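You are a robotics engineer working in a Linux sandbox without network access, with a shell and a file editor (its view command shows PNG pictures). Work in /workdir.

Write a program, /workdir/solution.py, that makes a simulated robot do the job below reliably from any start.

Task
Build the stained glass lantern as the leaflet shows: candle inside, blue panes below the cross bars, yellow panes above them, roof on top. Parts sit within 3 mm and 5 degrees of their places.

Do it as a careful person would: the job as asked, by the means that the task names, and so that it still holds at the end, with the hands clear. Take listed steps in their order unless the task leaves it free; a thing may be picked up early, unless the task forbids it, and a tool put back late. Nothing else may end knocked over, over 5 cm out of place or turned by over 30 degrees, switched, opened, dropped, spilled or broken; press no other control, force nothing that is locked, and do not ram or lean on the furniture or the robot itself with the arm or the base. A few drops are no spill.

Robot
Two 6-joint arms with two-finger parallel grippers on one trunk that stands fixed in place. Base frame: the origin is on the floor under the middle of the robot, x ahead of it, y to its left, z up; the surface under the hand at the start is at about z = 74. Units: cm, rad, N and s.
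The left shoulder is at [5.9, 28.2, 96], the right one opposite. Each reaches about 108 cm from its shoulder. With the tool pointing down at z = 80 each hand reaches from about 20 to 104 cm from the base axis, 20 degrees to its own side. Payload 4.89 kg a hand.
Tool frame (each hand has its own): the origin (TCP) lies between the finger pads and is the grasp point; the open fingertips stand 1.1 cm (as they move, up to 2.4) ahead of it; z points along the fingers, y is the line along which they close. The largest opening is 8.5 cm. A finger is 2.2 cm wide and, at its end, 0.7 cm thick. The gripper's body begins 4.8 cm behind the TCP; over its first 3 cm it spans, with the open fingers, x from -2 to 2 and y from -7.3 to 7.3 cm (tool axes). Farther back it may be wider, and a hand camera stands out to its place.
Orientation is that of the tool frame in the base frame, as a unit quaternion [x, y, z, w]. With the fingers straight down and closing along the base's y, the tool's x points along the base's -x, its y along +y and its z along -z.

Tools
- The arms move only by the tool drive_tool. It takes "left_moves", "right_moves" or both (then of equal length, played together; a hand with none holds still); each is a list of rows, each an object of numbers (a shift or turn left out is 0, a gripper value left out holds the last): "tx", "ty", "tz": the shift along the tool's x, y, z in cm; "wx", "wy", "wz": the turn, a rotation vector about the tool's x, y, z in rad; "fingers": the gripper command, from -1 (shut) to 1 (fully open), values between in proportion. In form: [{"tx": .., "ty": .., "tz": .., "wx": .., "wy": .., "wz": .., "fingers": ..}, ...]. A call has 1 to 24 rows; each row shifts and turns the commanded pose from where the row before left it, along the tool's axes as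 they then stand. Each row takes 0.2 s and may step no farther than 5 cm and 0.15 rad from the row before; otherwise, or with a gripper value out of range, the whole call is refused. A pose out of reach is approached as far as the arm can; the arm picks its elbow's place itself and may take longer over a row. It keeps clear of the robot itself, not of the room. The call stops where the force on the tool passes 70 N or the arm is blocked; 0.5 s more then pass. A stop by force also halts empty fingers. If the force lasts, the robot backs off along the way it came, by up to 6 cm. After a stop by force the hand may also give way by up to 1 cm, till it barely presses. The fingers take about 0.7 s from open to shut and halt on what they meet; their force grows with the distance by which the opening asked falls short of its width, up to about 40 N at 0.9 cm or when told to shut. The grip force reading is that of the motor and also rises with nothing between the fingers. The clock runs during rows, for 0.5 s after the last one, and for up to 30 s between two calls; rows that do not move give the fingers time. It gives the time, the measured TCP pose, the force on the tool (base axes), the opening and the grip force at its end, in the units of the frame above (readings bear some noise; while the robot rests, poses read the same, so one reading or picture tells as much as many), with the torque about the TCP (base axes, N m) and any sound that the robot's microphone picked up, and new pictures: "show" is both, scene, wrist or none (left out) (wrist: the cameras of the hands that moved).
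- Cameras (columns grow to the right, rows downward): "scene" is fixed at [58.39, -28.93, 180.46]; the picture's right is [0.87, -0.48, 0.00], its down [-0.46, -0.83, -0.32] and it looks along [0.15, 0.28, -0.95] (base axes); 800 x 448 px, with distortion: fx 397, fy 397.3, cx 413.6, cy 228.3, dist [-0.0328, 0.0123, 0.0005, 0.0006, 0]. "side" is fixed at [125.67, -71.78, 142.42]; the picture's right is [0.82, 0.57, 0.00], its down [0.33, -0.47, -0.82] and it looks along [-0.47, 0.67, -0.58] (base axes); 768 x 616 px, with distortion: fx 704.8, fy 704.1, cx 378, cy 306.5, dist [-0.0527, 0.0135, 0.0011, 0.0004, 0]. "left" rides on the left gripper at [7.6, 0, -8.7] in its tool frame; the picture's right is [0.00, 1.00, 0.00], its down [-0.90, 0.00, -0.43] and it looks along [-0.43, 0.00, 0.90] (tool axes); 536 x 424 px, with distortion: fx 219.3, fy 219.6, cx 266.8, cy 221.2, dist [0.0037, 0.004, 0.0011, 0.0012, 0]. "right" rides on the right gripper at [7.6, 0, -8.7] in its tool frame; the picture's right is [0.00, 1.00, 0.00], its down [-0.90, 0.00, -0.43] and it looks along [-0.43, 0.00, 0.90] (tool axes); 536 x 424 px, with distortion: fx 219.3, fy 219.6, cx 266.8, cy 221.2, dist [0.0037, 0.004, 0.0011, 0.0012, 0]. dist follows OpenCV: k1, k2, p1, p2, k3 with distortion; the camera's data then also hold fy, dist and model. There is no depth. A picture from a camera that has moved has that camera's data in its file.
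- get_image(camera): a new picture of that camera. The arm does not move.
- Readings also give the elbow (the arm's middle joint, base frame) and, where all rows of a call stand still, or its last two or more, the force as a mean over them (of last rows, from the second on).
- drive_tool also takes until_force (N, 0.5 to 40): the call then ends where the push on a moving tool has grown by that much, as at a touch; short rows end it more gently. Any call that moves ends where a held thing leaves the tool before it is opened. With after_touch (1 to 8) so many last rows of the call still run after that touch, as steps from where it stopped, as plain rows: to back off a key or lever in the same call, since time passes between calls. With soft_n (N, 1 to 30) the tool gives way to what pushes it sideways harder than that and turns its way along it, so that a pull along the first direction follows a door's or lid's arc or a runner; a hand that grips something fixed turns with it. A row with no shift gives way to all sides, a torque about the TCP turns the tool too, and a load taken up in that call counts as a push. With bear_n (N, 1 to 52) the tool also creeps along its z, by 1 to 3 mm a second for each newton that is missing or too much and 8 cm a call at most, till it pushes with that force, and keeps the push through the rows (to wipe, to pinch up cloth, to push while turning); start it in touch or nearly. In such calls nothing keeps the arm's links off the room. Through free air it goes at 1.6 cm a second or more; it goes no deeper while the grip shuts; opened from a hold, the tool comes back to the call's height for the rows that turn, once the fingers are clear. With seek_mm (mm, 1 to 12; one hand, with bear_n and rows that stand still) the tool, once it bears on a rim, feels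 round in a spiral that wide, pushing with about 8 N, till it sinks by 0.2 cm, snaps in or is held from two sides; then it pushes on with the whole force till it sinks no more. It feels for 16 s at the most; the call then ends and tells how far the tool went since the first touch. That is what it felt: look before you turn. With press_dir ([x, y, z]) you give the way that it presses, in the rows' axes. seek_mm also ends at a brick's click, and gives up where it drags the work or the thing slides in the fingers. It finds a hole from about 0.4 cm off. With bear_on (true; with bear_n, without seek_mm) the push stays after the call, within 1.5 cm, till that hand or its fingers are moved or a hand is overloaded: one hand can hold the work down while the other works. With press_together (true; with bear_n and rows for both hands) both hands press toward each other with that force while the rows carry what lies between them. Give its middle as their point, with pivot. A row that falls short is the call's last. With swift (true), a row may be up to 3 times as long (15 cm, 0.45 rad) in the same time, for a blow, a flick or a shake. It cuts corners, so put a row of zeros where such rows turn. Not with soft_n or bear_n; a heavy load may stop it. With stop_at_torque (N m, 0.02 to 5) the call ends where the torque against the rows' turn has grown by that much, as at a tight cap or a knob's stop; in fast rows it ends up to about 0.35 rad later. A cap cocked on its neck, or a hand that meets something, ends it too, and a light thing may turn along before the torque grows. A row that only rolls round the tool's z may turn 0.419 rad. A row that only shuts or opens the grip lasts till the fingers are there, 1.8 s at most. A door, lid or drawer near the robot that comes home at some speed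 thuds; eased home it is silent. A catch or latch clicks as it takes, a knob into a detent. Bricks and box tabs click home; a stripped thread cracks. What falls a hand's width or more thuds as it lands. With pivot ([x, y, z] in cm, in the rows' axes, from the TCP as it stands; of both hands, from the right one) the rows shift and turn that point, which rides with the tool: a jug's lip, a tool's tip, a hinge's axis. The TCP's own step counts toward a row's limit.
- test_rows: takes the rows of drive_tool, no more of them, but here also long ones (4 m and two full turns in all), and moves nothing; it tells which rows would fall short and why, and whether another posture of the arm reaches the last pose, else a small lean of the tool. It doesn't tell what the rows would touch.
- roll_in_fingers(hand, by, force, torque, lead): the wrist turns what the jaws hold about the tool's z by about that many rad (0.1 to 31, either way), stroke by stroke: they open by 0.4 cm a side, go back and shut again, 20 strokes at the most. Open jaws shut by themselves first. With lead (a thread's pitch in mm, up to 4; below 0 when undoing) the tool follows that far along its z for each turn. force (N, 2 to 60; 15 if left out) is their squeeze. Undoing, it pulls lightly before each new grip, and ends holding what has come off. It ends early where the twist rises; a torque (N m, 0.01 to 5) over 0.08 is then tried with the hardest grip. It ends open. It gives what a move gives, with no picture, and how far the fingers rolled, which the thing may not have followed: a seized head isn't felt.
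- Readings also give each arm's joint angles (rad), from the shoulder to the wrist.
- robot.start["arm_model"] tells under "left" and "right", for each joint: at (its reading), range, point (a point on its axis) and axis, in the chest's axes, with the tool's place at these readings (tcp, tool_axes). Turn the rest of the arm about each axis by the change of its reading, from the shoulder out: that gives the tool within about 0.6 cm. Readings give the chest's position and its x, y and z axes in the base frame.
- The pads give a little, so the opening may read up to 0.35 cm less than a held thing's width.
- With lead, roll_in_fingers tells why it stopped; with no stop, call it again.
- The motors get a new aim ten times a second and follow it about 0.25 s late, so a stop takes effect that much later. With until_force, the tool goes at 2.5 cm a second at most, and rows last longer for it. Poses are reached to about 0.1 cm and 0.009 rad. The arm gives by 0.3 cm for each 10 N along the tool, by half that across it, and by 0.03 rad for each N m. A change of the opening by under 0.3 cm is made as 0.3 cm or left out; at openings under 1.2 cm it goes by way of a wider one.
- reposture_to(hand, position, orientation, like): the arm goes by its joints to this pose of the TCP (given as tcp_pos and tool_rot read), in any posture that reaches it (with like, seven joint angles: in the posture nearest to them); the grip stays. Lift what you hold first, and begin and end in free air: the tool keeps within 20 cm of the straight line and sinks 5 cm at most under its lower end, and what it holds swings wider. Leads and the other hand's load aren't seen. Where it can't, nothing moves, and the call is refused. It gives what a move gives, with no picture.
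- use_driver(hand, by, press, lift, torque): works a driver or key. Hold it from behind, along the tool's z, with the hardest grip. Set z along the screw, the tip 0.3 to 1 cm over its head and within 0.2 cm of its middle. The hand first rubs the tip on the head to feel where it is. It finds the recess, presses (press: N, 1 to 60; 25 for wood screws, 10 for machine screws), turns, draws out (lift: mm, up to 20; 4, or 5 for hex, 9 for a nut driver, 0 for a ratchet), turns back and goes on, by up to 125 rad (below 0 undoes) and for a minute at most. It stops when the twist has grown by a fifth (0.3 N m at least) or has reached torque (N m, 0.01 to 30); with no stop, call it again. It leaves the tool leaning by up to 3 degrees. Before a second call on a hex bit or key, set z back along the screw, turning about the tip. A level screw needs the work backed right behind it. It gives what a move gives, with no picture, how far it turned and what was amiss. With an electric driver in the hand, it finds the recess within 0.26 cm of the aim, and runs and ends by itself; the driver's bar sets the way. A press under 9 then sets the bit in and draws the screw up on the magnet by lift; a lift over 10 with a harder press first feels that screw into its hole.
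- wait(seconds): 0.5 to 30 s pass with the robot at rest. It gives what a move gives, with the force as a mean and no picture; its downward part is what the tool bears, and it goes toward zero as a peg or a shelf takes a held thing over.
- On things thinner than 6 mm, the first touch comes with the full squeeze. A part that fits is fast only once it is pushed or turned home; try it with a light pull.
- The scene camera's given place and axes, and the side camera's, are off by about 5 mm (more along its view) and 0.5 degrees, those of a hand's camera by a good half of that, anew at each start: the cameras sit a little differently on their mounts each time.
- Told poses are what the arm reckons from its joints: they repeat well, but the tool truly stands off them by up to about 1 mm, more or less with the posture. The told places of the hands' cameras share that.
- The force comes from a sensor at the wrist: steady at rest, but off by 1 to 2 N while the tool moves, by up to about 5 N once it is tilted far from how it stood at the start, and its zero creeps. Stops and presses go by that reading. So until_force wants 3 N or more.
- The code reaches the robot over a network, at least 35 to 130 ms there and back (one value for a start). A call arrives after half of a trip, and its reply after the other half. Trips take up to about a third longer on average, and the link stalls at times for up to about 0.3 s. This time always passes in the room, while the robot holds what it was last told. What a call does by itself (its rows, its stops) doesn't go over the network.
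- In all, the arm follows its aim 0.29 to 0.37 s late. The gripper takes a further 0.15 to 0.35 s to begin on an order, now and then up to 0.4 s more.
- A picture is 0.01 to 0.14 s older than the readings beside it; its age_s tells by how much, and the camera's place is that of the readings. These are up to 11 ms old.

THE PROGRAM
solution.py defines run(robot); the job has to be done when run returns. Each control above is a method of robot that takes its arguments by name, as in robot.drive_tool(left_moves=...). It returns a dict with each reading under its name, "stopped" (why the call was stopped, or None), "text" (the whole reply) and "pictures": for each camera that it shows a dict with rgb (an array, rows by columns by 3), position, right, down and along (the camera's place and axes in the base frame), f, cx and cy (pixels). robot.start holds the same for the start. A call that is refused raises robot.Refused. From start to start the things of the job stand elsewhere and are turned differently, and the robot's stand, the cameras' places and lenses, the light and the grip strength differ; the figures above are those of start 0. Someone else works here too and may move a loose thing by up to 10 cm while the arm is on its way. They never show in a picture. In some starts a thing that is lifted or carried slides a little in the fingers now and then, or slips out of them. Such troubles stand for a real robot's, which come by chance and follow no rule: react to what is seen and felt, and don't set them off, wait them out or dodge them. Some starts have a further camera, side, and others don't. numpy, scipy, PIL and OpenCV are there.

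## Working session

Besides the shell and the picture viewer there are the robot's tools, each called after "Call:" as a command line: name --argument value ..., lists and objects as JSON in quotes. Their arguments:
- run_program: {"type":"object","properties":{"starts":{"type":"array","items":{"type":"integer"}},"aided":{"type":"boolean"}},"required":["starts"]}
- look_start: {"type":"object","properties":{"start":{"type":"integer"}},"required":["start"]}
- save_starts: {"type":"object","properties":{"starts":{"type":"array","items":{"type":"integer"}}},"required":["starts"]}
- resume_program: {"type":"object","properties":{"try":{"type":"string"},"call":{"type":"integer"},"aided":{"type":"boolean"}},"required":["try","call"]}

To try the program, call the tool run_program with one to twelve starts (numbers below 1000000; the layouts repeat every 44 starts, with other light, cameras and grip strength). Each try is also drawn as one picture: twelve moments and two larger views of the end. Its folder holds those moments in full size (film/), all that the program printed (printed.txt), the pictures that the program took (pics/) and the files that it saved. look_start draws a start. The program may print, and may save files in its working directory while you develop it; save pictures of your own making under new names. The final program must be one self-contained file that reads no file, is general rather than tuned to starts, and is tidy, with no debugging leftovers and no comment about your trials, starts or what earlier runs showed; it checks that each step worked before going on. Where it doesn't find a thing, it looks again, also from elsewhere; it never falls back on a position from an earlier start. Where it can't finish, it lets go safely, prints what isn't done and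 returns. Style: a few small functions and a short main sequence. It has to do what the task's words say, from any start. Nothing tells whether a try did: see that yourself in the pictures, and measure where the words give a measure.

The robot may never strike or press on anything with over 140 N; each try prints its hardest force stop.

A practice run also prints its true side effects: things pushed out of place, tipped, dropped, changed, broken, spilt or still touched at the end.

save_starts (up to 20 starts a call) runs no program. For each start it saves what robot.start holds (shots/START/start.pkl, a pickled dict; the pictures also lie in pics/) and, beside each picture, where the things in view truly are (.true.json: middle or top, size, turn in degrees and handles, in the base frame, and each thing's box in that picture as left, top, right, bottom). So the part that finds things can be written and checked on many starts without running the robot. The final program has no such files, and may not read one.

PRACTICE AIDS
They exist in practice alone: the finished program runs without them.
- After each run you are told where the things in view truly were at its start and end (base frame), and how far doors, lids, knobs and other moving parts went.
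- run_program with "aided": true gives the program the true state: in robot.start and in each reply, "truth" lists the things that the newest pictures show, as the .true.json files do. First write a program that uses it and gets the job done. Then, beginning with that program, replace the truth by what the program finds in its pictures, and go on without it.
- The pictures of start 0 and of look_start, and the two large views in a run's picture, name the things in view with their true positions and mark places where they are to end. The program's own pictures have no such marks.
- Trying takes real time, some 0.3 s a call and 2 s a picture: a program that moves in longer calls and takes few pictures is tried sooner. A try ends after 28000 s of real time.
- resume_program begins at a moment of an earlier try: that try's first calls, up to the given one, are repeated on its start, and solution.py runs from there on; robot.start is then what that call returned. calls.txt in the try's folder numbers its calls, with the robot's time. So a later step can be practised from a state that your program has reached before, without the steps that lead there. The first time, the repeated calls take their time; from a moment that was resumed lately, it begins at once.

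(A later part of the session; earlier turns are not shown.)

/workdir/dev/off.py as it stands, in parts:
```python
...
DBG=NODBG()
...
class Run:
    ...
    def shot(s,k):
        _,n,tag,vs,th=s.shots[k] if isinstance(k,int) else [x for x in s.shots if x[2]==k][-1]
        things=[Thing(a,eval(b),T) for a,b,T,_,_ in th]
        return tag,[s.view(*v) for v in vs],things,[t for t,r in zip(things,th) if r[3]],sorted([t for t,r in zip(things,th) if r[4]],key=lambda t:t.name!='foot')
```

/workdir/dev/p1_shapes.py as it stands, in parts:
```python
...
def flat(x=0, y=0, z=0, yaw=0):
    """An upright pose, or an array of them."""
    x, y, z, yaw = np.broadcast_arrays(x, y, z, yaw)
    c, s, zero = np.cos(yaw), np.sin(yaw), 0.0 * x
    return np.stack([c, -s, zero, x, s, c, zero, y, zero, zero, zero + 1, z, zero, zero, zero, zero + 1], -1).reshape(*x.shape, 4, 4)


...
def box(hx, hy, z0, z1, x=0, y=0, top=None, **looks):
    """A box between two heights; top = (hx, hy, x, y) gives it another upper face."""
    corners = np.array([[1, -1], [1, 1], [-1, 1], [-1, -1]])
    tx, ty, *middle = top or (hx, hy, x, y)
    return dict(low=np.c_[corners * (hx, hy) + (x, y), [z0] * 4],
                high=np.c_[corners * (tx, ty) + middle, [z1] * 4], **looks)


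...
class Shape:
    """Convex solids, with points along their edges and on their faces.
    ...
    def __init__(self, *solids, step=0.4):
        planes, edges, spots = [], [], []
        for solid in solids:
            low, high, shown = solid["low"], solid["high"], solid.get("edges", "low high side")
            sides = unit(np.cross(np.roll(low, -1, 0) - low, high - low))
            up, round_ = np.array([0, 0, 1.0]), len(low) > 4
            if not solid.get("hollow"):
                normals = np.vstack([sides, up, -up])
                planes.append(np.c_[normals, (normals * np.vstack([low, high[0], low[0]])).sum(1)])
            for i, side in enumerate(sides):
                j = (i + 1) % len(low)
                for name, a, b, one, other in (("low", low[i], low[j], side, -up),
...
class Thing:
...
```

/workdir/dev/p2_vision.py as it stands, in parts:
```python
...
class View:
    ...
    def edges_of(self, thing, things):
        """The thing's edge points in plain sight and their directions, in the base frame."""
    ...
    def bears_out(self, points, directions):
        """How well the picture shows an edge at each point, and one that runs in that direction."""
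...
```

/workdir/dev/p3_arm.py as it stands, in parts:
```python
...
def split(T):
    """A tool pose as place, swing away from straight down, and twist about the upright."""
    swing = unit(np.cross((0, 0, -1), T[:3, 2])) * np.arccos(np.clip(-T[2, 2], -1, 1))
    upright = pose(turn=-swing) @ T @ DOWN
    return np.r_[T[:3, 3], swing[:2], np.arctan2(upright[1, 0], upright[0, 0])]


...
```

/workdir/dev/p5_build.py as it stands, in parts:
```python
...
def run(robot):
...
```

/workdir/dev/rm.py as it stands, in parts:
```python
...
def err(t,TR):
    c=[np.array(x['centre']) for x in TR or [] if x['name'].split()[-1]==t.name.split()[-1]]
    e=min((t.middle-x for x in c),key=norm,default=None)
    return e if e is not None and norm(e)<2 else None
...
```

```bash
cd /workdir/dev; cat p4_task.py
```

```text
# ---------------------------------------------------------------- what each part needs

Grip = namedtuple("Grip", "T width opening give cost")
Kind = namedtuple("Kind", "shape colour turn grips steady")
Seat = namedtuple("Seat", "name T entry")


def grips(width, slack, height, yaws, leans, shift=0, give=0.5, cost=0):
    """Grips with the pads' middle at a height on the part; `give` is how far they may stay off the floor."""
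    return [Grip(flat(yaw=yaw) @ pointing(shift, 0, height, 0, lean) @ pose((0, 0, 0.9 - tips(width))), width,
                 min(OPEN, width + 2 * slack), give, cost + 2 * abs(lean))
            for yaw, lean in product(yaws, np.radians(leans))]


def turned(some, middle, turn):
    """The grips, turned about a point of the part."""
    return [grip._replace(T=pose(middle, turn) @ pose(np.negative(middle)) @ grip.T) for grip in some]


def round_grips(width, slack, heights):
    """Grips on a round part: from its top, from its side and from its bottom."""
    return (grips(width, slack, heights[0], ALL_ROUND, LEANS + (-45, 45)) + grips(width, slack, heights[1], ALL_ROUND[::2], ON_SIDE)
            + grips(width, slack, heights[2], ALL_ROUND[::2], (-135, 135, 180)))


ALL_ROUND, FOUR_WAYS = np.arange(24) * np.pi / 12, np.arange(4) * QUARTER
ACROSS, ENDWISE = FOUR_WAYS[::2], FOUR_WAYS[1::2]
LEANS, ON_SIDE = (0, -12, 12, -24, 24), (-90, 90)
PANE_GRIPS = (grips(0.3, 0.75, 4.3, ACROSS, LEANS[:3]) + grips(0.3, 0.75, 4.9, ACROSS, LEANS + (-7, 7), cost=0.1)
              + grips(0.3, 0.75, 4.3, ACROSS, (0,), -0.4, cost=0.2) + grips(0.3, 0.75, 4.9, ACROSS, (0,), -0.5, cost=0.3)
              + grips(0.3, 0.75, 3.3, ACROSS, (-30, -35, -40, -45, -55, -90), -3.0)
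              + [grip for height in (2.7, 1.6, 3.8) for grip in grips(6.9, 0.45, height, ENDWISE, (-90, 90, -120, 120, -145, 145), give=1.3, cost=1)]
              + turned(grips(5.4, 0.6, 2.7, ENDWISE, (-90, 90, -60, 60, -120, 120), give=1.3, cost=1), (0, 0, 2.7), (0, QUARTER, 0)))
POST_GRIPS = grips(1.4, 0.9, 11.8, FOUR_WAYS, (0,))
POST_GRIPS += [grip for height, leans in product((7.5, 5.5, 3.5, 9.5, 11.5, 1.5, 13.5), (ON_SIDE, (-65, 65, -115, 115)))
               for grip in grips(1.4, 0.65, height, FOUR_WAYS, leans, give=1.0, cost=abs(height - 7) / 4 + len(leans))]
BAR_GRIPS = [grip for slack, shift in product((0.6, 0.3), (0, -0.7, 0.7, -1.8, 1.8))
             for grip in grips(0.9, slack, 1.0, ACROSS, LEANS[:3], shift, cost=abs(shift) + 1.2 - 2 * slack)]
BAR_GRIPS += [grip for slack, shift in product((0.6, 0.3), (0, -0.5, 0.5, -0.9, 0.9))
              for grip in grips(6.9, slack, 1.0, ENDWISE, LEANS[:3], shift, cost=4 + abs(shift) - 2 * slack)]
BAR_GRIPS += [grip for roll, (width, yaws, shift) in product(
                  (0, -QUARTER, QUARTER), ((1.0, ACROSS, -2.2), (1.0, ACROSS, 2.2), (1.0, ACROSS, 0), (6.9, ENDWISE, 0)))
              for grip in turned(grips(width, 0.5, 1.0, yaws, LEANS + (-36, 36), shift, give=0.7, cost=5), (0, 0, 0.5), (roll, 0, 0))]
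KINDS = {
    "foot": Kind(FOOT, DARK, QUARTER, [
        grip._replace(T=flat(yaw=side) @ flat(y=3.17) @ grip.T) for side in FOUR_WAYS for yaw in ACROSS for lean in (0, -18, 18, -32, 32)
        for grip in grips(2.85, 0.68, 3.62 + abs(lean) / 70, [yaw], [lean], shift=-0.5 * np.sign(lean))], True),
    "sleeve": Kind(SLEEVE, BRASS, 0, round_grips(4.0, 0.9, (2.15, 0.6, 0.65)), True),
    "candle": Kind(CANDLE, WHITE, 0, round_grips(3.4, 0.7, (4.05, 1.3, 1.0)), True),
    "post": Kind(POST, STEEL, QUARTER, POST_GRIPS, False),
    "blue pane": Kind(PANES[BLUE], BLUE, np.pi, PANE_GRIPS, False),
    "yellow pane": Kind(PANES[YELLOW], YELLOW, np.pi, PANE_GRIPS, False),
    "cross bar": Kind(BAR, GREY, np.pi, BAR_GRIPS, True),
    "roof": Kind(ROOF, COPPER, QUARTER, grips(2.2, 1.0, 5.5, ALL_ROUND, LEANS + (-40, 40)), True),
}
LEAFLET = ([Seat("sleeve", flat(z=2.6), 3.2)], [Seat("candle", flat(z=3.0), 5.4)],
           [Seat("post", flat(x, y, 0.8), 3.2) for x, y in CORNERS],
           *[[Seat(name, flat(x, y, z, yaw), 15.8) for x, y, yaw in SIDES]
             for name, z in (("blue pane", 3.2), ("cross bar", 8.6), ("yellow pane", 9.6))],
           [Seat("roof", flat(z=14.8), 15.8)])
LEVEL = np.array([1, 1, 0, 0, 0, 0.1])
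MOUNT = np.array([0.25, 0.25, 0.35, 0.005, 0.005, 0.005])
SEEN, BORNE_OUT = 0.15, 0.3
REACH = 82.5
TRIES = (((-0.3, 0.5), 0.09, [(0, 0), (0.2, 0), (-0.2, 0)]),  # how the hand is turned to be measured, the doubt in slides, nudges
         ((0.4, 0.6), 0.04, [(0, 0), (0, 0.2), (0, -0.2), (0.45, 0), (-0.45, 0)]),
         ((-0.4, -0.2), 0, [(0, 0), (0.2, 0.2), (-0.2, -0.2), (0.2, -0.2), (-0.2, 0.2), (0.45, 0), (-0.45, 0)]))


class Bench:
    """The table as the cameras have shown it, and the two arms that work on it."""

    def __init__(self, robot):
        self.things, self.racks, self.lantern, self.known, self.missed, self.failed = [], [], [], [], [], []
        self.surveys, self.sure = 0, False
        self.left, self.right = Arm(robot, "left", self.things), Arm(robot, "right", self.things)
        self.left.other, self.right.other = self.right, self.left

    @property
    def foot(self):
        return self.lantern[0]

    @property
    def frame(self):
        return [thing for thing in self.lantern if thing.name in ("foot", "post")]

    @property
    def trays(self):
        return [rack[0] for rack in self.racks]

    @property
    def held(self):
        return [arm.held for arm in (self.left, self.right) if arm.held]

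    def group(self, thing):
        """The thing and all that moves with it."""
        return next((group for group in (self.lantern, *self.racks) if thing in group), [thing])

    def is_alone(self, thing):
        return thing.name in KINDS and thing not in self.held and not any(thing in group for group in (self.lantern, *self.racks))

    def lacking(self, name):
        return sum(seat.name == name for step in LEAFLET for seat in step) - sum(thing.name == name for thing in self.things)

    def miss(self, thing):
        self.missed.append(thing.copy())
        for trusted in (self.known, *self.racks):
            trusted[:] = [other for other in trusted if other is not thing]
        raise Lost(f"the {thing.name} is not where it was")

    def add(self, name, T, shape=None):
        self.things.append(Thing(name, shape or KINDS[name].shape, T))
        return self.things[-1]

    def loose(self, name):
        return [thing for thing in self.things if thing.name == name and thing not in self.lantern]

    def floor(self, x, y):
        points = np.stack(np.broadcast_arrays(x, y, TABLE), -1)
        return TABLE + FLOOR * np.any([(abs(carry(inv(t.T), points)[..., :2]) < (10.3, 14)).all(-1) for t in self.trays], axis=0)

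    def sunk(self, shape, T):
        """How deep a shape at this pose would reach into the ground."""
        x, y, z = carry(T, shape.points).T
        return (self.floor(x, y) - z).max()

    def shafts(self, name):
        """Poses of a part on its ways into the lantern."""
        return np.array([self.foot.T @ seat.T @ flat(z=z) for step in LEAFLET for seat in step if seat.name == name
                         for z in np.arange(0, seat.entry - seat.T[2, 3], 0.3)])

    def has_room(self, part):
        """Whether the part could really be there."""
        entering = norm(part.shape.middles(self.shafts(part.name)) - part.middle, axis=1).min() < 0.4 and abs(part.T[2, 2]) > 0.98
        return entering or (self.sunk(part.shape, part.T) < 0.4 and all(part.gap(t, 0) > -0.4 for t in self.things if t.name != "holder"))

    def area(self, step, front=14, back=20, sides=23):
        """A grid of points on the table and the trays, out to these distances from the trays' middles."""
        right, left = (tray.T[:2, 3] for tray in self.trays)
        x, y = (a.ravel() for a in np.meshgrid(np.arange(min(left[0], right[0]) - front, left[0] + back, step),
                                               np.arange(right[1] - sides, left[1] + sides, step)))
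        return np.c_[x, y, self.floor(x, y)]

    def park(self, arm):
        side = 1 if arm is self.left else -1
        tray = self.trays[side > 0].T[:3, 3]
        goal = pointing(tray[0] - 22, tray[1] + (18 if side > 0 else -4), TABLE + 26)
        if norm(arm.T[:3, 3] - goal[:3, 3]) > 1:
            arm.travel(goal)

    @contextmanager
    def imagining(self, things):
        self.things += things
        try:
            yield
        finally:
            del self.things[len(self.things) - len(things):]


# ---------------------------------------------------------------- finding the parts

def overview(bench):
    """Pictures of the whole table from above everything on it, each time from other places."""
    left, right, views = bench.left, bench.right, []
    dx, dy, turn = ((0, 0, 0), (-3, 4, 0.3), (-1, -4, -0.25))[bench.surveys % 3]
    for arm, x, y, yaw, lean, wanted in (
            (right, 75, -42, 0, 0, 1), (right, 86, -44, 0.5, -0.26, 1),
            (left, 75, 16, 0, 0, 1), (left, 86, 14, 0, -0.26, 1), (left, 80, 0, 0, -0.26, 1), (left, 62, 26, 0, 0, 0),
            (right, 88, -26, 0, -0.26, 1), (right, 75, -26, 0, 0, 1), (right, 75, -8, 0, 0, 1), (right, 86, -8, 0, -0.26, 1),
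            (right, 66, -36, 0, 0, 0)):
        arm.travel(pointing(x + dx, y + dy, TABLE + 28.5, yaw + turn, lean), OPEN)
        if wanted:
            views.append(arm.look())
            views[-1].hands += [part.copy() for part in bench.held]
    for arm in (left, right):
        arm.wood = np.median([view.table_tint()[:2] for view in views if view.arm is arm], axis=0)
    bench.surveys += 1
    return views


def close_look(arm, point, distance, yaw, slant=0):
    """A picture of a point from about this distance, with the hand turned so and leaning as its reach needs."""
    for farther, lean, turn in sorted(product((0, 4, 8, 12, 17), (0, 0.2, 0.4, 0.6), (1, 0.6, 0.2)), key=lambda c: c[0] / 15 + c[1] - c[2]):
        T = arm.reaching(point, lean) @ pointing(yaw=yaw * turn, lean=-slant)
        T[:3, 3] = point - T[:3, :3] @ (CAMERA + (distance + farther) * unit(np.array([-0.2 - slant, 0, 1])))
        if arm.room(T, None if arm.held else OPEN, loaded=True) > 1.5:
            arm.travel(T, OPEN)
            return arm.look()
    raise Setback(f"the {arm.side} camera cannot get a close view")


def sweep(bench, name, views, count):
    """Looks all over the table for upright parts of a kind that are not known yet, and adds them."""
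    kind, search, points = KINDS[name], Search(views, bench.things), bench.area(0.6)
    tint = np.mean([search.tinted(kind.colour, points + (0, 0, h * kind.shape.middle[2])) for h in (0.6, 1.1, 1.6)], axis=0)
    places = points[np.argsort(-tint)[:min(2500, (tint > 0.1).sum())]]
    yaws = np.arange(0, kind.turn or 0.01, 0.72 / norm(kind.shape.half[:2]))
    found = search.best(kind.shape, flat(*places.T[..., None], yaws).reshape(-1, 4, 4), 0.6, 2 * count + 2) if count > 0 else []
    found, added = [(rating, Thing(name, kind.shape, T)) for rating, T in found if rating > SEEN], []
    for _, part in sorted(found, key=lambda match: match[1].among(bench.missed, 1.5) - match[1].among(bench.known) - match[0]):
        core = carry(part.T, (kind.shape.points + kind.shape.middle) / 2)
        if len(added) < count and all(t.shape.distance(carry(inv(t.T), core)).min() > -0.1 for t in bench.things):
            added.append(part)
            bench.things.append(part)
            locate(bench, part, views)
    DBG.note("sweep", name, np.array(sorted(r for r, _ in found)[::-1]), [t.middle for t in added])  #D
    return added


def tumbled(kind, search, points, count):
    """Random poses in which a part might have come to rest, with its middle on points that show its colour."""
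    rests = Rotation.create_group("O")
    places, turns = (RANDOM.choice(options, count, p=weights / weights.sum()) for options, weights in (
        (points, search.tinted(kind.colour, points) ** 3 * np.exp((TABLE - points[:, 2]) / 3) + 1e-9),
        (pose(turn=rests.as_rotvec()), (abs(rests.as_matrix()[:, 2]) @ kind.shape.half + 1) ** -2)))
    tilts = RANDOM.normal(0, min(1, 3 / kind.shape.radius), (count, 3)) * RANDOM.choice((0.05, 0.25, 0.6), (count, 1))
    return flat(*places.T, RANDOM.uniform(0, 2 * np.pi, count)) @ pose(turn=tilts) @ turns @ pose(-kind.shape.middle)


def climb(bench, shape, search, poses):
    """Where ever smaller random steps in all six directions lead from the best of these poses: (ratings, poses)."""
    corners = np.vstack(shape.corners)

    def rated(poses, blur):
        for some in np.array_split(poses, 1 + len(poses) // 10000):
            x, y, z = np.moveaxis(some[:, :3, :3] @ corners[::1 + len(corners) // 24].T + some[:, :3, 3:], 1, 0)
            some[:, 2, 3] += (bench.floor(x, y) - 0.1 - z).max(1).clip(0)
        return search.rate(shape, poses, blur, 80)

    rating = rated(poses, 2.5)
    for keep, step in ((500, 0.6), (300, 0.5), (200, 0.4), (120, 0.3), (80, 0.25), (60, 0.2), (60, 0.15), (60, 0.1), (60, 0.07)):
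        best = np.argsort(-rating)[:20000]
        poses = poses[best[peaks(rating[best], shape.marks(poses[best]), keep, 0.4 + step)]]
        shifts, turns = RANDOM.normal(0, step, (2, 30 * len(poses), 3)) * (np.arange(30 * len(poses)) % 30 > 0)[:, None]
        poses = poses.repeat(30, 0) @ pose(shape.middle + shifts * shape.half.clip(1) ** 0.25, turns / shape.levers) @ pose(-shape.middle)
        rating = rated(poses, 0.6 + 3 * step).reshape(-1, 30)
        poses, rating = poses[30 * np.arange(len(rating)) + rating.argmax(1)], rating.max(1)
    return rating, poses


def lies(bench, name, views, points, count, apart):
    """The ways, at any tilt, in which the pictures suggest that a part lies about these points, the best first."""
    kind = KINDS[name]
    search = Search(views, [thing for thing in bench.things if name in (thing.name, "cross bar")])
    slots = [thing.T for thing in bench.things if thing.name == "holder"]
    rating, poses = climb(bench, kind.shape, search, np.vstack([tumbled(kind, search, points, count), bench.shafts(name), slots]))
    return list(filter(bench.has_room, (Thing(name, kind.shape, T) for T in poses[peaks(rating, kind.shape.marks(poses), 16, apart)])))


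def settled(bench, name, T):
    """The nearest pose in which a part rests level on the ground."""
    shape, up = KINDS[name].shape, T[2, :3]
    sides = np.vstack([np.eye(3), -np.eye(3)] if KINDS[name].turn else [(0, 0, 1), (0, 0, -1), unit(up * (1, 1, 0))])
    side = sides[(sides @ up).argmax()]
    level = Thing(name, shape, T @ pose(shape.middle, unit(np.cross(side, up)) * np.arccos(min(1, side @ up))) @ pose(-shape.middle))
    return raised(level.T, bench.floor(*level.middle[:2]) - level.bottom)


def examine(bench, part):
    """Looks closely, from several sides, at what may be a fallen part; adds it if it is one."""
    name, shape, hiding = part.name, part.shape, [thing for thing in bench.things if thing not in bench.trays]
    arm = bench.left if part.middle[1] > bench.trays[1].middle[1] - 4 else bench.right
    bench.park(arm.other)
    with bench.imagining([part]):
        views = [close_look(arm, part.middle, 14 + shape.radius / 2, yaw, slant) for yaw, slant in ((-1.4, 0.25), (0, 0.25), (0, 0), (1.4, 0.25))]

    def choose(poses, doubt=0.0, level=False):
        changes = [T @ inv(part.T) for T in poses if bench.has_room(Thing(name, shape, T))]
        play = (0.3 * LEVEL, flat(*part.middle)) if level else (np.r_[[0.3] * 3, 0.3 / shape.levers], part.T @ pose(shape.middle))
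        return best_fit([part], changes, *play, [part], views, hiding, doubt)

    nearby = part.middle + RANDOM.normal(0, 0.7 + shape.radius / 10, (3000, 3))
    choose([other.T for other in lies(bench, name, views, nearby, 80000, 0.5) if other.among([part], 3 + shape.radius)])
    body = pose(shape.corners[0].mean(0))
    rolls = np.array([body @ pose(turn=(angle, 0, 0)) @ inv(body) for angle in FOUR_WAYS])
    for _ in range(3):
        choose(part.T @ np.array([*rolls[1:], *(pose(axis * step) for axis, step in product(np.eye(3), (-0.9, -0.45, -0.2, 0.2, 0.45, 0.9)))]))
    part.T = part.T @ rolls[2 * (part.T[2, 2] < -0.1)]
    score, tilted = choose([part.T @ rolls[2]], 0.01), part.T
    part.T, *others = sorted((settled(bench, name, T) for T in tilted @ rolls), key=lambda T: -round(T[2, 2]))
    if choose(others, 0.01, level=True) < score - 0.04 or not bench.has_room(part):
        part.T = raised(tilted, np.clip(bench.sunk(part.shape, tilted), 0, 0.25))
    score = np.sqrt(max(0, score) * Search(views, []).rate(shape, part.T[None], 0.8)[0])
    DBG.note(" examine", name, "s %.2f" % score, part.middle, "tilt %.0f" % np.degrees(np.arccos(part.T[2, 2].clip(-1, 1))), DBG.error(part))  #D
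    DBG.shot("examine " + name, views, [part], bench)  #D
    if score > 0.9 * BORNE_OUT:
        bench.things.append(part)


def suspects(bench, name, views):
    """What may be a lacking part: first near where one has vanished, then all over the table."""
    points = (bench.area(0.6)[:, None] + np.arange(0.3, 9, 0.6)[:, None] * (0, 0, 1)).reshape(-1, 3)
    for part in bench.known:
        if part.name == name and not part.among(bench.things):
            yield from lies(bench, name, views, points[np.argsort(norm((points - part.middle)[:, :2], axis=1))[:15000]], 150000, 3)[:2]
    yield from lies(bench, name, views, points, 300000, 3)[:4]


def find_fallen(bench, views):
    """Examines the parts that have turned up in new places, then looks for those still lacking."""
    upright = [thing for thing in bench.known if thing.T[2, 2] > 0.99]
    doubtful = [part for part in bench.things if bench.known and bench.is_alone(part) and not part.among(upright)]
    bench.things[:] = [thing for thing in bench.things if thing not in doubtful]
    for name in (name for name in KINDS if bench.lacking(name) > 0):
        examined = []
        for part in chain((part for part in doubtful if part.name == name), suspects(bench, name, views)):
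            if bench.has_room(part) and not part.among(examined, 1):
                examined.append(part.copy())
                with suppress(Setback):
                    examine(bench, part)
            if not bench.lacking(name):
                break


def slot_of(rack, part):
    return part.name, *carry(inv(rack[0].T), part.middle).round()


def find_trays(bench, views):
    """The trays are pale oblongs on the darker table; the roof may cover a corner of one."""
    search, found = Search(views, bench.lantern), []
    ground = np.array(list(product(np.arange(50, 115.0), np.arange(-85, 55.0), [TABLE + FLOOR])))
    plan = np.maximum(search.tinted(PLY, ground), search.tinted(COPPER, ground)).reshape(65, 140)
    x, y, yaw = (a.ravel() for a in np.meshgrid(np.arange(66, 96, 1.2), np.arange(-62, 30, 1.2), np.arange(-0.42, 0.43, 0.07)))
    poses = flat(x, y, TABLE, yaw)
    inside, outside = (map_coordinates(plan, (poses[:, :2, :2] @ TRAY.edges[::4, :2].T * size + poses[:, :2, 3:] - ground[0, :2, None])
                                       .swapaxes(0, 1), order=1).mean(1) for size in (0.88, 1.14))
    contrast = inside - outside
    for _ in range(2):
        near = np.vstack([around(T, T[:, 3], np.arange(-1.6, 1.7, 0.4), np.arange(-0.08, 0.09, 0.02))
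                          for T in poses[peaks(contrast, poses[:, :2, 3], 6, 2.5)]])
        rating = search.rate(TRAY, near, 1.5)
        DBG.note("tray", round(rating.max(), 2), round(contrast.max(), 2), near[rating.argmax()][:2, 3])  #D
        if rating.max() < SEEN / 2:
            raise Setback("the two trays are not to be seen")
        found.append(near[rating.argmax()])
        contrast[norm(poses[:, :2, 3] - found[-1][:2, 3], axis=1) < 24] = -1
    bench.things[:] = bench.lantern + bench.held
    bench.racks = [[bench.add("tray", T, TRAY)] for T in sorted(found, key=lambda T: T[1, 3])]
    right, left = (tray.T[:2, 3] for tray in bench.trays)
    for x, y, height in ((left[0] + 35, left[1] + 55, 19), (right[0] + 14, right[1] - 56, 16), (left[0] + 58, left[1] - 10, 35)):
        bench.add("surroundings", flat(x, y, TABLE), Shape(box(30, 30, 0, height, edges=""), step=3))


def find_racked(bench, views, filled):
    """The holders on each tray, and the posts or panes in them; those in slots not `filled` before may stand askew."""
    search = Search(views, bench.things)
    for rack, slots, yaw, holder, names in ((bench.racks[0], POST_SLOTS, 0, POST_HOLDER, ["post"]),
                                            (bench.racks[1], PANE_SLOTS, QUARTER, PANE_HOLDER, ["blue pane", "yellow pane"])):
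        slots = [rack[0].T @ flat(x, y, FLOOR, yaw) for x, y in slots]
        rack += [bench.add("holder", slot, holder) for slot in slots]
        changes = around(np.eye(4), rack[0].middle, np.arange(-1.2, 1.3, 0.2), np.arange(-3, 4) * 0.015)
        ratings = np.array([[search.rate(KINDS[name].shape, changes @ slot, 1) for name in names] for slot in slots])
        best = ratings.max(1).sum(0).argmax()
        DBG.note("slots", ratings[..., best].T)  #D
        for slot, rating in sorted(zip(slots, ratings[..., best]), key=lambda pair: -pair[1].max()):
            if rating.max() > 0.7 * SEEN and bench.lacking(names[rating.argmax()]):
                rack.append(bench.add(names[rating.argmax()], slot))
        best_fit(rack, changes[best, None], 0.3 * LEVEL, rack[0].T, rack, views, bench.things)
        rack[:] = [thing for thing in rack if not bench.known or thing.name not in KINDS or slot_of(rack, thing) in filled]


def calibrate(bench, arm, views, group):
    """Finds how the camera really sits on its hand, from views of a group of things at different turns."""
    views, before, results = [view for view in views if view.arm is arm], group[0].T, []
    for offset in np.vstack([np.zeros(3), np.diag((0.4, 0.4, 0.6)), -np.diag((0.4, 0.4, 0.6))]):
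        shift(group, before @ inv(group[0].T))
        for view in views:
            view.T = view.told @ pose(offset)
        fit(group, views, [Play(views, MOUNT), Play(group, 0.5 * LEVEL, group[0].T)], bench.things, (6, 5, 4, 3, 2, 1.5, 1.5))
        results.append((min(support(group, [view], bench.things) for view in views[-3:]), inv(views[0].told) @ views[0].T, group[0].T))
    score, mount, after = max(results, key=lambda result: result[0])
    DBG.note("mount", arm.side, mount[:3, 3], turn_of(mount), np.array([r[0] for r in results]))  #D
    if score < BORNE_OUT:
        raise Lost(f"the {arm.side} camera's views do not agree")
    shift(group, after @ inv(group[0].T))
    arm.mount, arm.calibrated = mount, True
    for view in views:
        view.T = view.told @ mount


def shift(things, change):
    for thing in things:
        thing.T = change @ thing.T


def locate(bench, thing, views, reach=1.5):
    """Measures anew where a thing stands, with all that moves with it; tells whether it is still about there."""
    group, eye = bench.group(thing), views[0].T[:3, 3]
    search = Search(views, [t for t in bench.things if t not in group and t.name != "surroundings"
                            and norm(t.middle - eye) < norm(thing.middle - eye) + 0.5])
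    size = norm(group[0].shape.half[:2])
    turns = np.arange(-3, 3.1) * 0.25 / size if KINDS[thing.name].turn or thing.T[2, 2] < 0.9 else [0]
    changes = around(np.eye(4), thing.middle, np.arange(-reach, reach + 0.01, 0.15), turns)
    moves = np.c_[changes[:, :2] @ np.r_[thing.middle, 1] - thing.middle[:2], changes[:, 1, 0] * size]
    rating = sum(search.rate(t.shape, changes @ t.T, 1.2) for t in group if t.name in KINDS) * (1 - 0.1 * norm(moves, axis=1))
    before = thing.T  #D
    score = best_fit(group, changes[peaks(rating, moves, 4, 0.35)], 0.2 * LEVEL, flat(*thing.middle), group, views, bench.things)
    own = support(bench.frame if group is bench.lantern else [thing], views, bench.things)
    DBG.note("  locate", thing.name, "s %.2f %.2f" % (score, own), "at", thing.middle, "moved", (inv(before) @ thing.T)[:3, 3], "%.3f" % turn_of(thing.T @ inv(before))[2], DBG.error(thing))  #D
    DBG.shot("locate " + thing.name, views, [thing], bench)  #D
    return own > BORNE_OUT * (0.75 if thing.shape is BAR else 1)


def search_foot(bench, views):
    """Puts the lantern where the pictures show a foot."""
    built = bench.lantern
    bench.things[:] = [thing for thing in bench.things if thing not in built]
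    for found in sweep(bench, "foot", views, 1):
        bench.things.remove(found)
        built += [found][len(built):]
        shift(built, max((found.T @ flat(yaw=yaw) @ inv(bench.foot.T) for yaw in FOUR_WAYS), key=lambda T: T[0, 0]))
    bench.things += built


def foot_views(bench):
    """Close views of the foot from three sides, which have to agree on its place."""
    views = []
    for yaw in (-1.2, 0, 1.2):
        views.append(close_look(bench.right, bench.foot.middle, 18, yaw))
        locate(bench, bench.foot, views[-1:])
    if not bench.right.calibrated:
        calibrate(bench, bench.right, views, bench.lantern)
    if not locate(bench, bench.foot, views, 0.6):
        bench.miss(bench.foot)
    return views


def survey(bench):
    """Finds all that is on the table; the first time, also how the cameras sit."""
    filled = [slot_of(rack, thing) for rack in bench.racks for thing in rack]
    for arm in (bench.left, bench.right)[:2 * len(bench.racks)]:
        arm.rise(6)
        bench.park(arm)
    views = overview(bench)
    find_trays(bench, views)
    sweep(bench, "roof", views, bench.lacking("roof"))
    find_racked(bench, views, filled)
    if not bench.left.calibrated:
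        views += [close_look(bench.left, carry(bench.trays[1].T, np.array([x, -4, 1])), 24, yaw) for x, yaw in ((2, -1.2), (-4, 0), (0, 1.0))]
        bench.park(bench.left)
        calibrate(bench, bench.left, views, bench.racks[1])
    if len(bench.lantern) < 4 or not locate(bench, bench.foot, views):
        search_foot(bench, views)
    if not bench.lantern:
        raise Lost("the foot is not to be seen")
    close = foot_views(bench)
    for view in views:
        view.T = view.told @ view.arm.mount
    views += close
    fit(bench.racks[0], views, [Play(bench.racks[0], 0.3 * LEVEL, bench.trays[0].T)], bench.things)
    for name in ("sleeve", "candle", "post", "blue pane", "yellow pane", "cross bar"):
        sweep(bench, name, views, bench.lacking(name))
    DBG.shot("survey", views, [t for t in bench.things if t.name != "surroundings"], bench)  #D
    find_fallen(bench, views)
    bench.known, bench.sure = [thing for thing in bench.things if thing.name in KINDS], True
```

```bash
cd /workdir/dev; cat sv.py; cat off.py; cat rm.py; python sv.py 017_83:92
```

```text
"""show shots: run:call,call  (overlay)"""
from off import *
ims=[];labs=[]
for a in sys.argv[1:]:
    run,ns=a.split(':'); r=Run(run.replace('_','_start'))
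    for n in ns.split(','):
        k=[i for i,s in enumerate(r.shots) if s[1]==int(n)][-1]
        tag,V,things,shown,lan=r.shot(k)
        for v in V[-3:]:
            ims.append(overlay(v,shown,things,s=float(os.environ.get('S',3)),pad=int(os.environ.get('P',25)))); labs.append(f'{run} {v.n} {tag} {v.arm.side}')
mont(ims,'/tmp/a.png',min(int(os.environ.get('C',2)),len(ims)),1,labels=labs)
"""offline helpers"""
import pickle,glob,sys,os,time
sys.path.append('/workdir'); from mont import mont
D='/workdir/dev/'
for f in sorted(glob.glob(D+'p[0-9]_*.py')): exec(compile(open(f).read(),f,'exec'))
np.set_printoptions(precision=3,suppress=True,linewidth=200)
class FA:
    def __init__(s,side): s.side=side; s.mount=np.eye(4); s.tone=None
def mkT(p,R): T=np.eye(4); T[:3,:3]=R; T[:3,3]=p; return T
def oldviews(run):
    L=pickle.load(open(glob.glob(f'/workdir/runs/{run}/log.pkl')[0],'rb')); arms={s:FA(s) for s in('left','right')}; V=[]
    for l in L:
        hands=[Thing('hand',gripper(round(min(8.5,l['w']),1)),mkT(l['p'],l['R']))]
        if l.get('other'): hands.append(Thing('hand',gripper(round(min(8.5,l['other'][2]),1)),mkT(*l['other'][:2])))
        v=View(l['pic'],arms[l['side']],hands); v.truth=l['truth']; v.tag=l['tag']; V.append(v)
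    return V
def overlay(v,shown,things=(),s=3,pad=12,gain=1.2,full=False,hand=False):
    P=[v.edges_of(t,things)[0] for t in shown]
    if hand: P+=[carry(h.T,h.shape.points) for h in v.hands]
    uv=v.pixels(np.vstack(P)); uv=uv[v.within(uv,0)]
    if full or not len(uv): lo,hi=np.array([0,0]),v.size
    else: lo=np.maximum(0,uv.min(0)-pad).astype(int); hi=np.minimum(v.size,uv.max(0)+pad).astype(int)
    s=min(s,900/(hi-lo).max())
    im=cv2.resize(v.rgb[lo[1]:hi[1],lo[0]:hi[0]],None,fx=s,fy=s,interpolation=cv2.INTER_CUBIC); im=np.ascontiguousarray(np.clip(im*gain,0,255).astype(np.uint8))
    for p in (uv-lo+.5)*s-.5: cv2.circle(im,(int(round(p[0])),int(round(p[1]))),1 if s>2 else 0,(0,255,0),-1)
    return im
import json
from PIL import Image
class NODBG:
    verbose=True
    def note(s,*a):
        f=lambda x: np.array2string(x,precision=3 if np.abs(x).max(initial=0)<1 else 2) if isinstance(x,np.ndarray) else ('['+' '.join(map(f,x))+']' if isinstance(x,(list,tuple)) else str(x))
        if s.verbose: print(*map(f,a))
    def __getattr__(s,k): return lambda *a,**k: None
DBG=NODBG()
def records(run):
    d=glob.glob(f'/workdir/runs/{run}')[0]; R=[]
    with open(d+'/log.pkl','rb') as f:
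        while True:
            try: R.append(pickle.load(f))
            except Exception: break
    return d,R
class Run:
    def __init__(s,run):
        s.d,s.R=records(run); s.arms={k:FA(k) for k in('left','right')}; s.raw={r[1]:r for r in s.R if r[0]=='view'}; s.shots=[r for r in s.R if r[0]=='shot']
        s.truth=next((r[5] for r in s.raw.values() if r[5]),None)
    def view(s,n,T=None,wood=None):
        _,n,side,pic,hands,truth=s.raw[n]
        f=sorted(glob.glob(f'{s.d}/pics/*_{side}.png'),key=lambda p:int(os.path.basename(p).split('_')[0]))[1+[k for k,r in s.raw.items() if r[2]==side].index(n)]
        v=View(dict(pic,rgb=np.array(Image.open(f).convert('RGB'))),s.arms[side],[Thing('hand',gripper(round(min(max(o,0),8.5),1)),H) for H,o in hands])
        v.n,v.truth=n,truth
        if T is not None: v.T=T; v.arm.mount=inv(v.told)@T
        if wood is not None: v.arm.wood=wood
        return v
    def shot(s,k):
        _,n,tag,vs,th=s.shots[k] if isinstance(k,int) else [x for x in s.shots if x[2]==k][-1]
        things=[Thing(a,eval(b),T) for a,b,T,_,_ in th]
        return tag,[s.view(*v) for v in vs],things,[t for t,r in zip(things,th) if r[3]],sorted([t for t,r in zip(things,th) if r[4]],key=lambda t:t.name!='foot')
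"""replay measure on recorded views: run[:n,n]"""
import off; from mock import *
def err(t,TR):
    c=[np.array(x['centre']) for x in TR or [] if x['name'].split()[-1]==t.name.split()[-1]]
    e=min((t.middle-x for x in c),key=norm,default=None)
    return e if e is not None and norm(e)<2 else None
def mounts(r):
    sv={v[0]:v for v in [s for s in r.shots if s[2]=='survey'][0][3]}
    return {r.raw[n][2]:inv(mkT(r.raw[n][3]['position'],Rotation.from_matrix(np.transpose([r.raw[n][3][k] for k in('right','down','along')])).as_matrix()))@sv[n][1] for n in sv}
def setup(r,k):
    name=r.shots[k][2][8:]; V=r.shot(k)[1]; M=mounts(r)
    tag,_,things,shown,lan=r.shot(k-1); assert tag=='locate foot'
    b=Bench(Mock()); b.things+=things; b.lantern=lan; b.racks=[[t] for t in things if t.name=='tray']
    for v in V: v.arm.mount=M[v.arm.side]; v.T=v.told@v.arm.mount
    b.right.look=lambda:V[0]; b.left.look=lambda:V[1]; b.right.T=b.right.aim=V[0].hands[0].T; b.right.width=b.right.opening=r.raw[V[0].n][4][0][1]
    b.right.held=min((t for t in things if t.name==name and t not in lan),key=lambda t:norm(t.middle-b.right.T[:3,3])); b.right.hold=inv(b.right.T)@b.right.held.T
    return b,V,b.right.held
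if __name__=='__main__':
    DBG.verbose=bool(os.environ.get('V')); E=[]
    for a in sys.argv[1:]:
        run,*ns=a.split(':'); r=Run(run.replace('_','_start')); print('==',run)
        for k,s in enumerate(r.shots):
            if s[2].startswith('measure') and s[2]!='measure roof' and (not ns or str(s[1]) in ns[0].split(',')):
                b,V,part=setup(r,k); before=part.middle
                try: measure(b,.09)
                except Setback as e: print('SETBACK',e)
                e,f=err(part,V[0].truth),err(b.foot,V[0].truth); R=b.right.T[:3,:3]
                old=[t for t in r.shot(k)[3] if t.name==part.name][-1]
                if e is None and norm(old.middle-part.middle)>.12: print(s[1],part.name,'differs',((part.middle-old.middle)@R).round(2))
                if e is not None:
                    x=((e-f)@R).round(2); E.append(x)
                    if ns or abs(x).max()>.15: print(s[1],part.name,'shift',((part.middle-before)@R).round(2),'err',x)
    if E: print(len(E),'rms',np.sqrt((np.array(E)**2).mean(0)))
```

View /tmp/a.png

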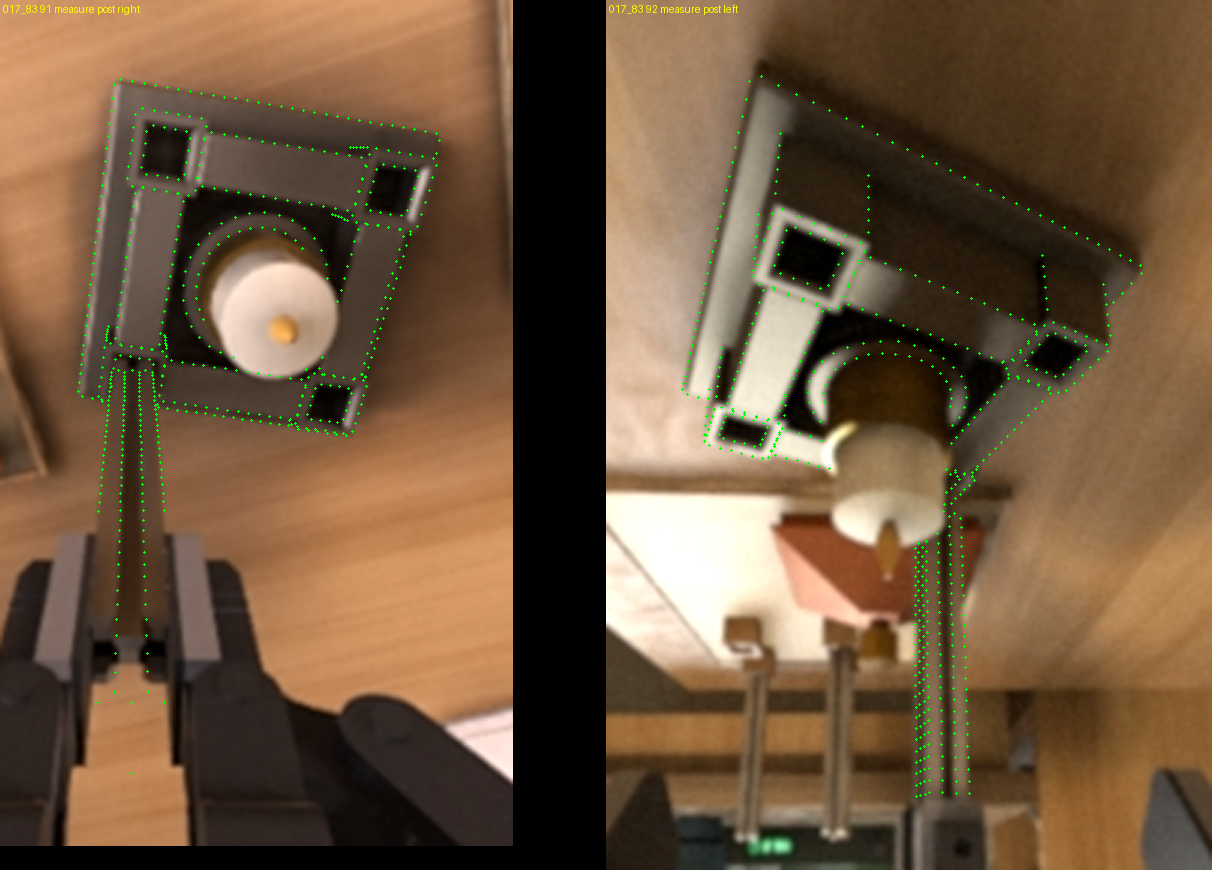

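```bash
cd /workdir/dev; cp -r /workdir/dev /tmp/dev_bak_1730; ls /workdir/runs | tr '\n' ' '; cat > h7.py <<'E'
"""lengthwise profile of the post's ends in measure views"""
from rm import *
ENDS=Shape(box(0.7,0.7,0,15,edges="low high"),step=0.1)
DBG.verbose=False
S=np.arange(-2.4,1.3,0.1)
for a in sys.argv[1:]:
    run,*ns=a.split(':'); r=Run(run.replace('_','_start'))
    for k,s in enumerate(r.shots):
        if s[2]=='measure post' and (not ns or str(s[1]) in ns[0].split(',')):
            tag,V,things,shown,lan=r.shot(k); part=shown[-1]
            e=err(part,V[0].truth)
            others=[t for t in things if t is not part]
            P=np.array([[ (lambda x:(x.sum(),len(x)))(v.bears_out(*v.edges_of(Thing('post',ENDS,part.T@flat(z=z)),others))) for z in S] for v in V])
            sc=P[...,0].sum(0)/(P[...,1].sum(0)+5)
            each=P[...,0]/(P[...,1]+5)
            i0=np.abs(S)<0.15
            print(run,s[1],'true',None if e is None else round(-e[2],2),'best %.1f %.2f at0 %.2f far %.2f'%(S[sc.argmax()],sc.max(),sc[i0].max(),sc[np.abs(S)>0.45].max()),'| R %.1f %.2f %.2f n%d | L %.1f %.2f %.2f n%d'%tuple(x for j in (0,1) for x in (S[each[j].argmax()],each[j].max(),each[j][i0].max(),P[j,24,1])))
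E
python h7.py 017_83 017_82 017_80 017_77 017_78 017_76
```

```text
003_start0 004_start0 004_start1 004_start2 004_start3 005_start0 006_start0 007_start0 007_start12 007_start13 007_start15 007_start17 007_start32 007_start37 007_start5 007_start7 007_start8 008_start0 008_start1 008_start10 008_start11 008_start2 008_start3 008_start4 008_start5 008_start6 008_start7 008_start8 008_start9 009_start0 009_start12 009_start13 009_start3 009_start5 009_start8 010_start0 010_start1 010_start12 010_start13 010_start15 010_start2 010_start3 010_start5 010_start7 010_start8 011_start0 012_start0 012_start15 012_start17 012_start26 012_start3 012_start4 012_start7 012_start9 013_start1 013_start11 013_start12 013_start14 013_start20 013_start23 013_start28 013_start4 013_start5 013_start7 013_start8 013_start9 014_start46 014_start50 014_start54 014_start57 014_start60 014_start62 014_start63 014_start65 015_start46 016_start66 016_start68 016_start69 016_start71 016_start73 016_start74 017_start76 017_start77 017_start78 017_start80 017_start82 017_start83 017_83 92 true 0.0 best 0.8 0.18 at0 0.12 far 0.18 | R -0.7 0.20 0.04 n56 | L 0.8 0.29 0.18 n84
017_83 116 true 0.0 best -2.4 0.09 at0 0.03 far 0.09 | R -2.4 0.10 0.01 n56 | L -0.5 0.10 0.04 n78
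017_83 155 true 0.0 best 0.9 0.21 at0 0.16 far 0.21 | R -1.2 0.23 0.04 n56 | L -1.4 0.28 0.23 n84
017_83 190 true 0.0 best -0.3 0.15 at0 0.11 far 0.11 | R 0.5 0.16 0.13 n56 | L -0.3 0.16 0.10 n84
017_83 212 true 0.0 best -1.4 0.22 at0 0.08 far 0.22 | R -1.5 0.31 0.01 n3 | L -1.4 0.18 0.08 n84
017_83 289 true -0.05 best -1.6 0.40 at0 0.26 far 0.40 | R 0.1 0.23 0.23 n31 | L -1.6 0.57 0.25 n28
017_82 150 true 0.0 best 0.7 0.14 at0 0.14 far 0.14 | R -1.1 0.27 0.21 n56 | L 0.7 0.14 0.11 n78
017_82 226 true -0.03 best 0.1 0.32 at0 0.32 far 0.27 | R 0.3 0.22 0.19 n33 | L -1.7 0.60 0.43 n28
017_82 353 true -0.03 best 0.0 0.35 at0 0.35 far 0.29 | R -1.7 0.26 0.16 n33 | L -0.4 0.54 0.51 n28
017_82 448 true -0.64 best -0.4 0.20 at0 0.12 far 0.17 | R -0.9 0.26 0.08 n29 | L 0.0 0.20 0.20 n14
017_77 170 true 0.0 best 0.4 0.17 at0 0.12 far 0.15 | R 0.4 0.23 0.11 n56 | L 0.9 0.18 0.12 n80
017_77 245 true -0.02 best 0.3 0.32 at0 0.32 far 0.29 | R 0.3 0.32 0.18 n31 | L -1.6 0.45 0.42 n28
017_77 268 true -0.0 best -0.1 0.35 at0 0.35 far 0.17 | R -0.2 0.33 0.32 n56 | L -0.1 0.36 0.36 n56
017_77 291 true -0.0 best -0.1 0.16 at0 0.16 far 0.16 | R -0.1 0.18 0.18 n56 | L -0.4 0.20 0.19 n19
017_78 107 true -0.0 best 0.0 0.15 at0 0.15 far 0.14 | R -1.0 0.17 0.10 n56 | L 0.0 0.17 0.17 n78
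017_78 218 true -0.35 best -1.7 0.45 at0 0.31 far 0.45 | R 0.0 0.31 0.31 n34 | L -1.7 0.56 0.30 n28
017_78 296 true -0.2 best 0.0 0.31 at0 0.31 far 0.12 | R 0.0 0.26 0.26 n32 | L 0.0 0.33 0.33 n28
017_78 392 true -1.28 best -1.7 0.28 at0 0.07 far 0.28 | R -1.4 0.29 0.02 n32 | L -1.7 0.46 0.12 n28
017_76 165 true -0.0 best 0.9 0.15 at0 0.09 far 0.15 | R -0.9 0.13 0.03 n56 | L 0.9 0.24 0.15 n84
017_76 248 true 0.02 best 0.5 0.35 at0 0.31 far 0.35 | R 0.2 0.26 0.20 n31 | L -1.7 0.50 0.38 n28
017_76 273 true 0.0 best -0.1 0.14 at0 0.14 far 0.10 | R -2.4 0.00 0.00 n0 | L -0.1 0.14 0.14 n56
017_76 381 true -1.24 best -1.1 0.24 at0 0.10 far 0.24 | R -1.2 0.23 0.04 n21 | L -1.1 0.24 0.14 n28
```

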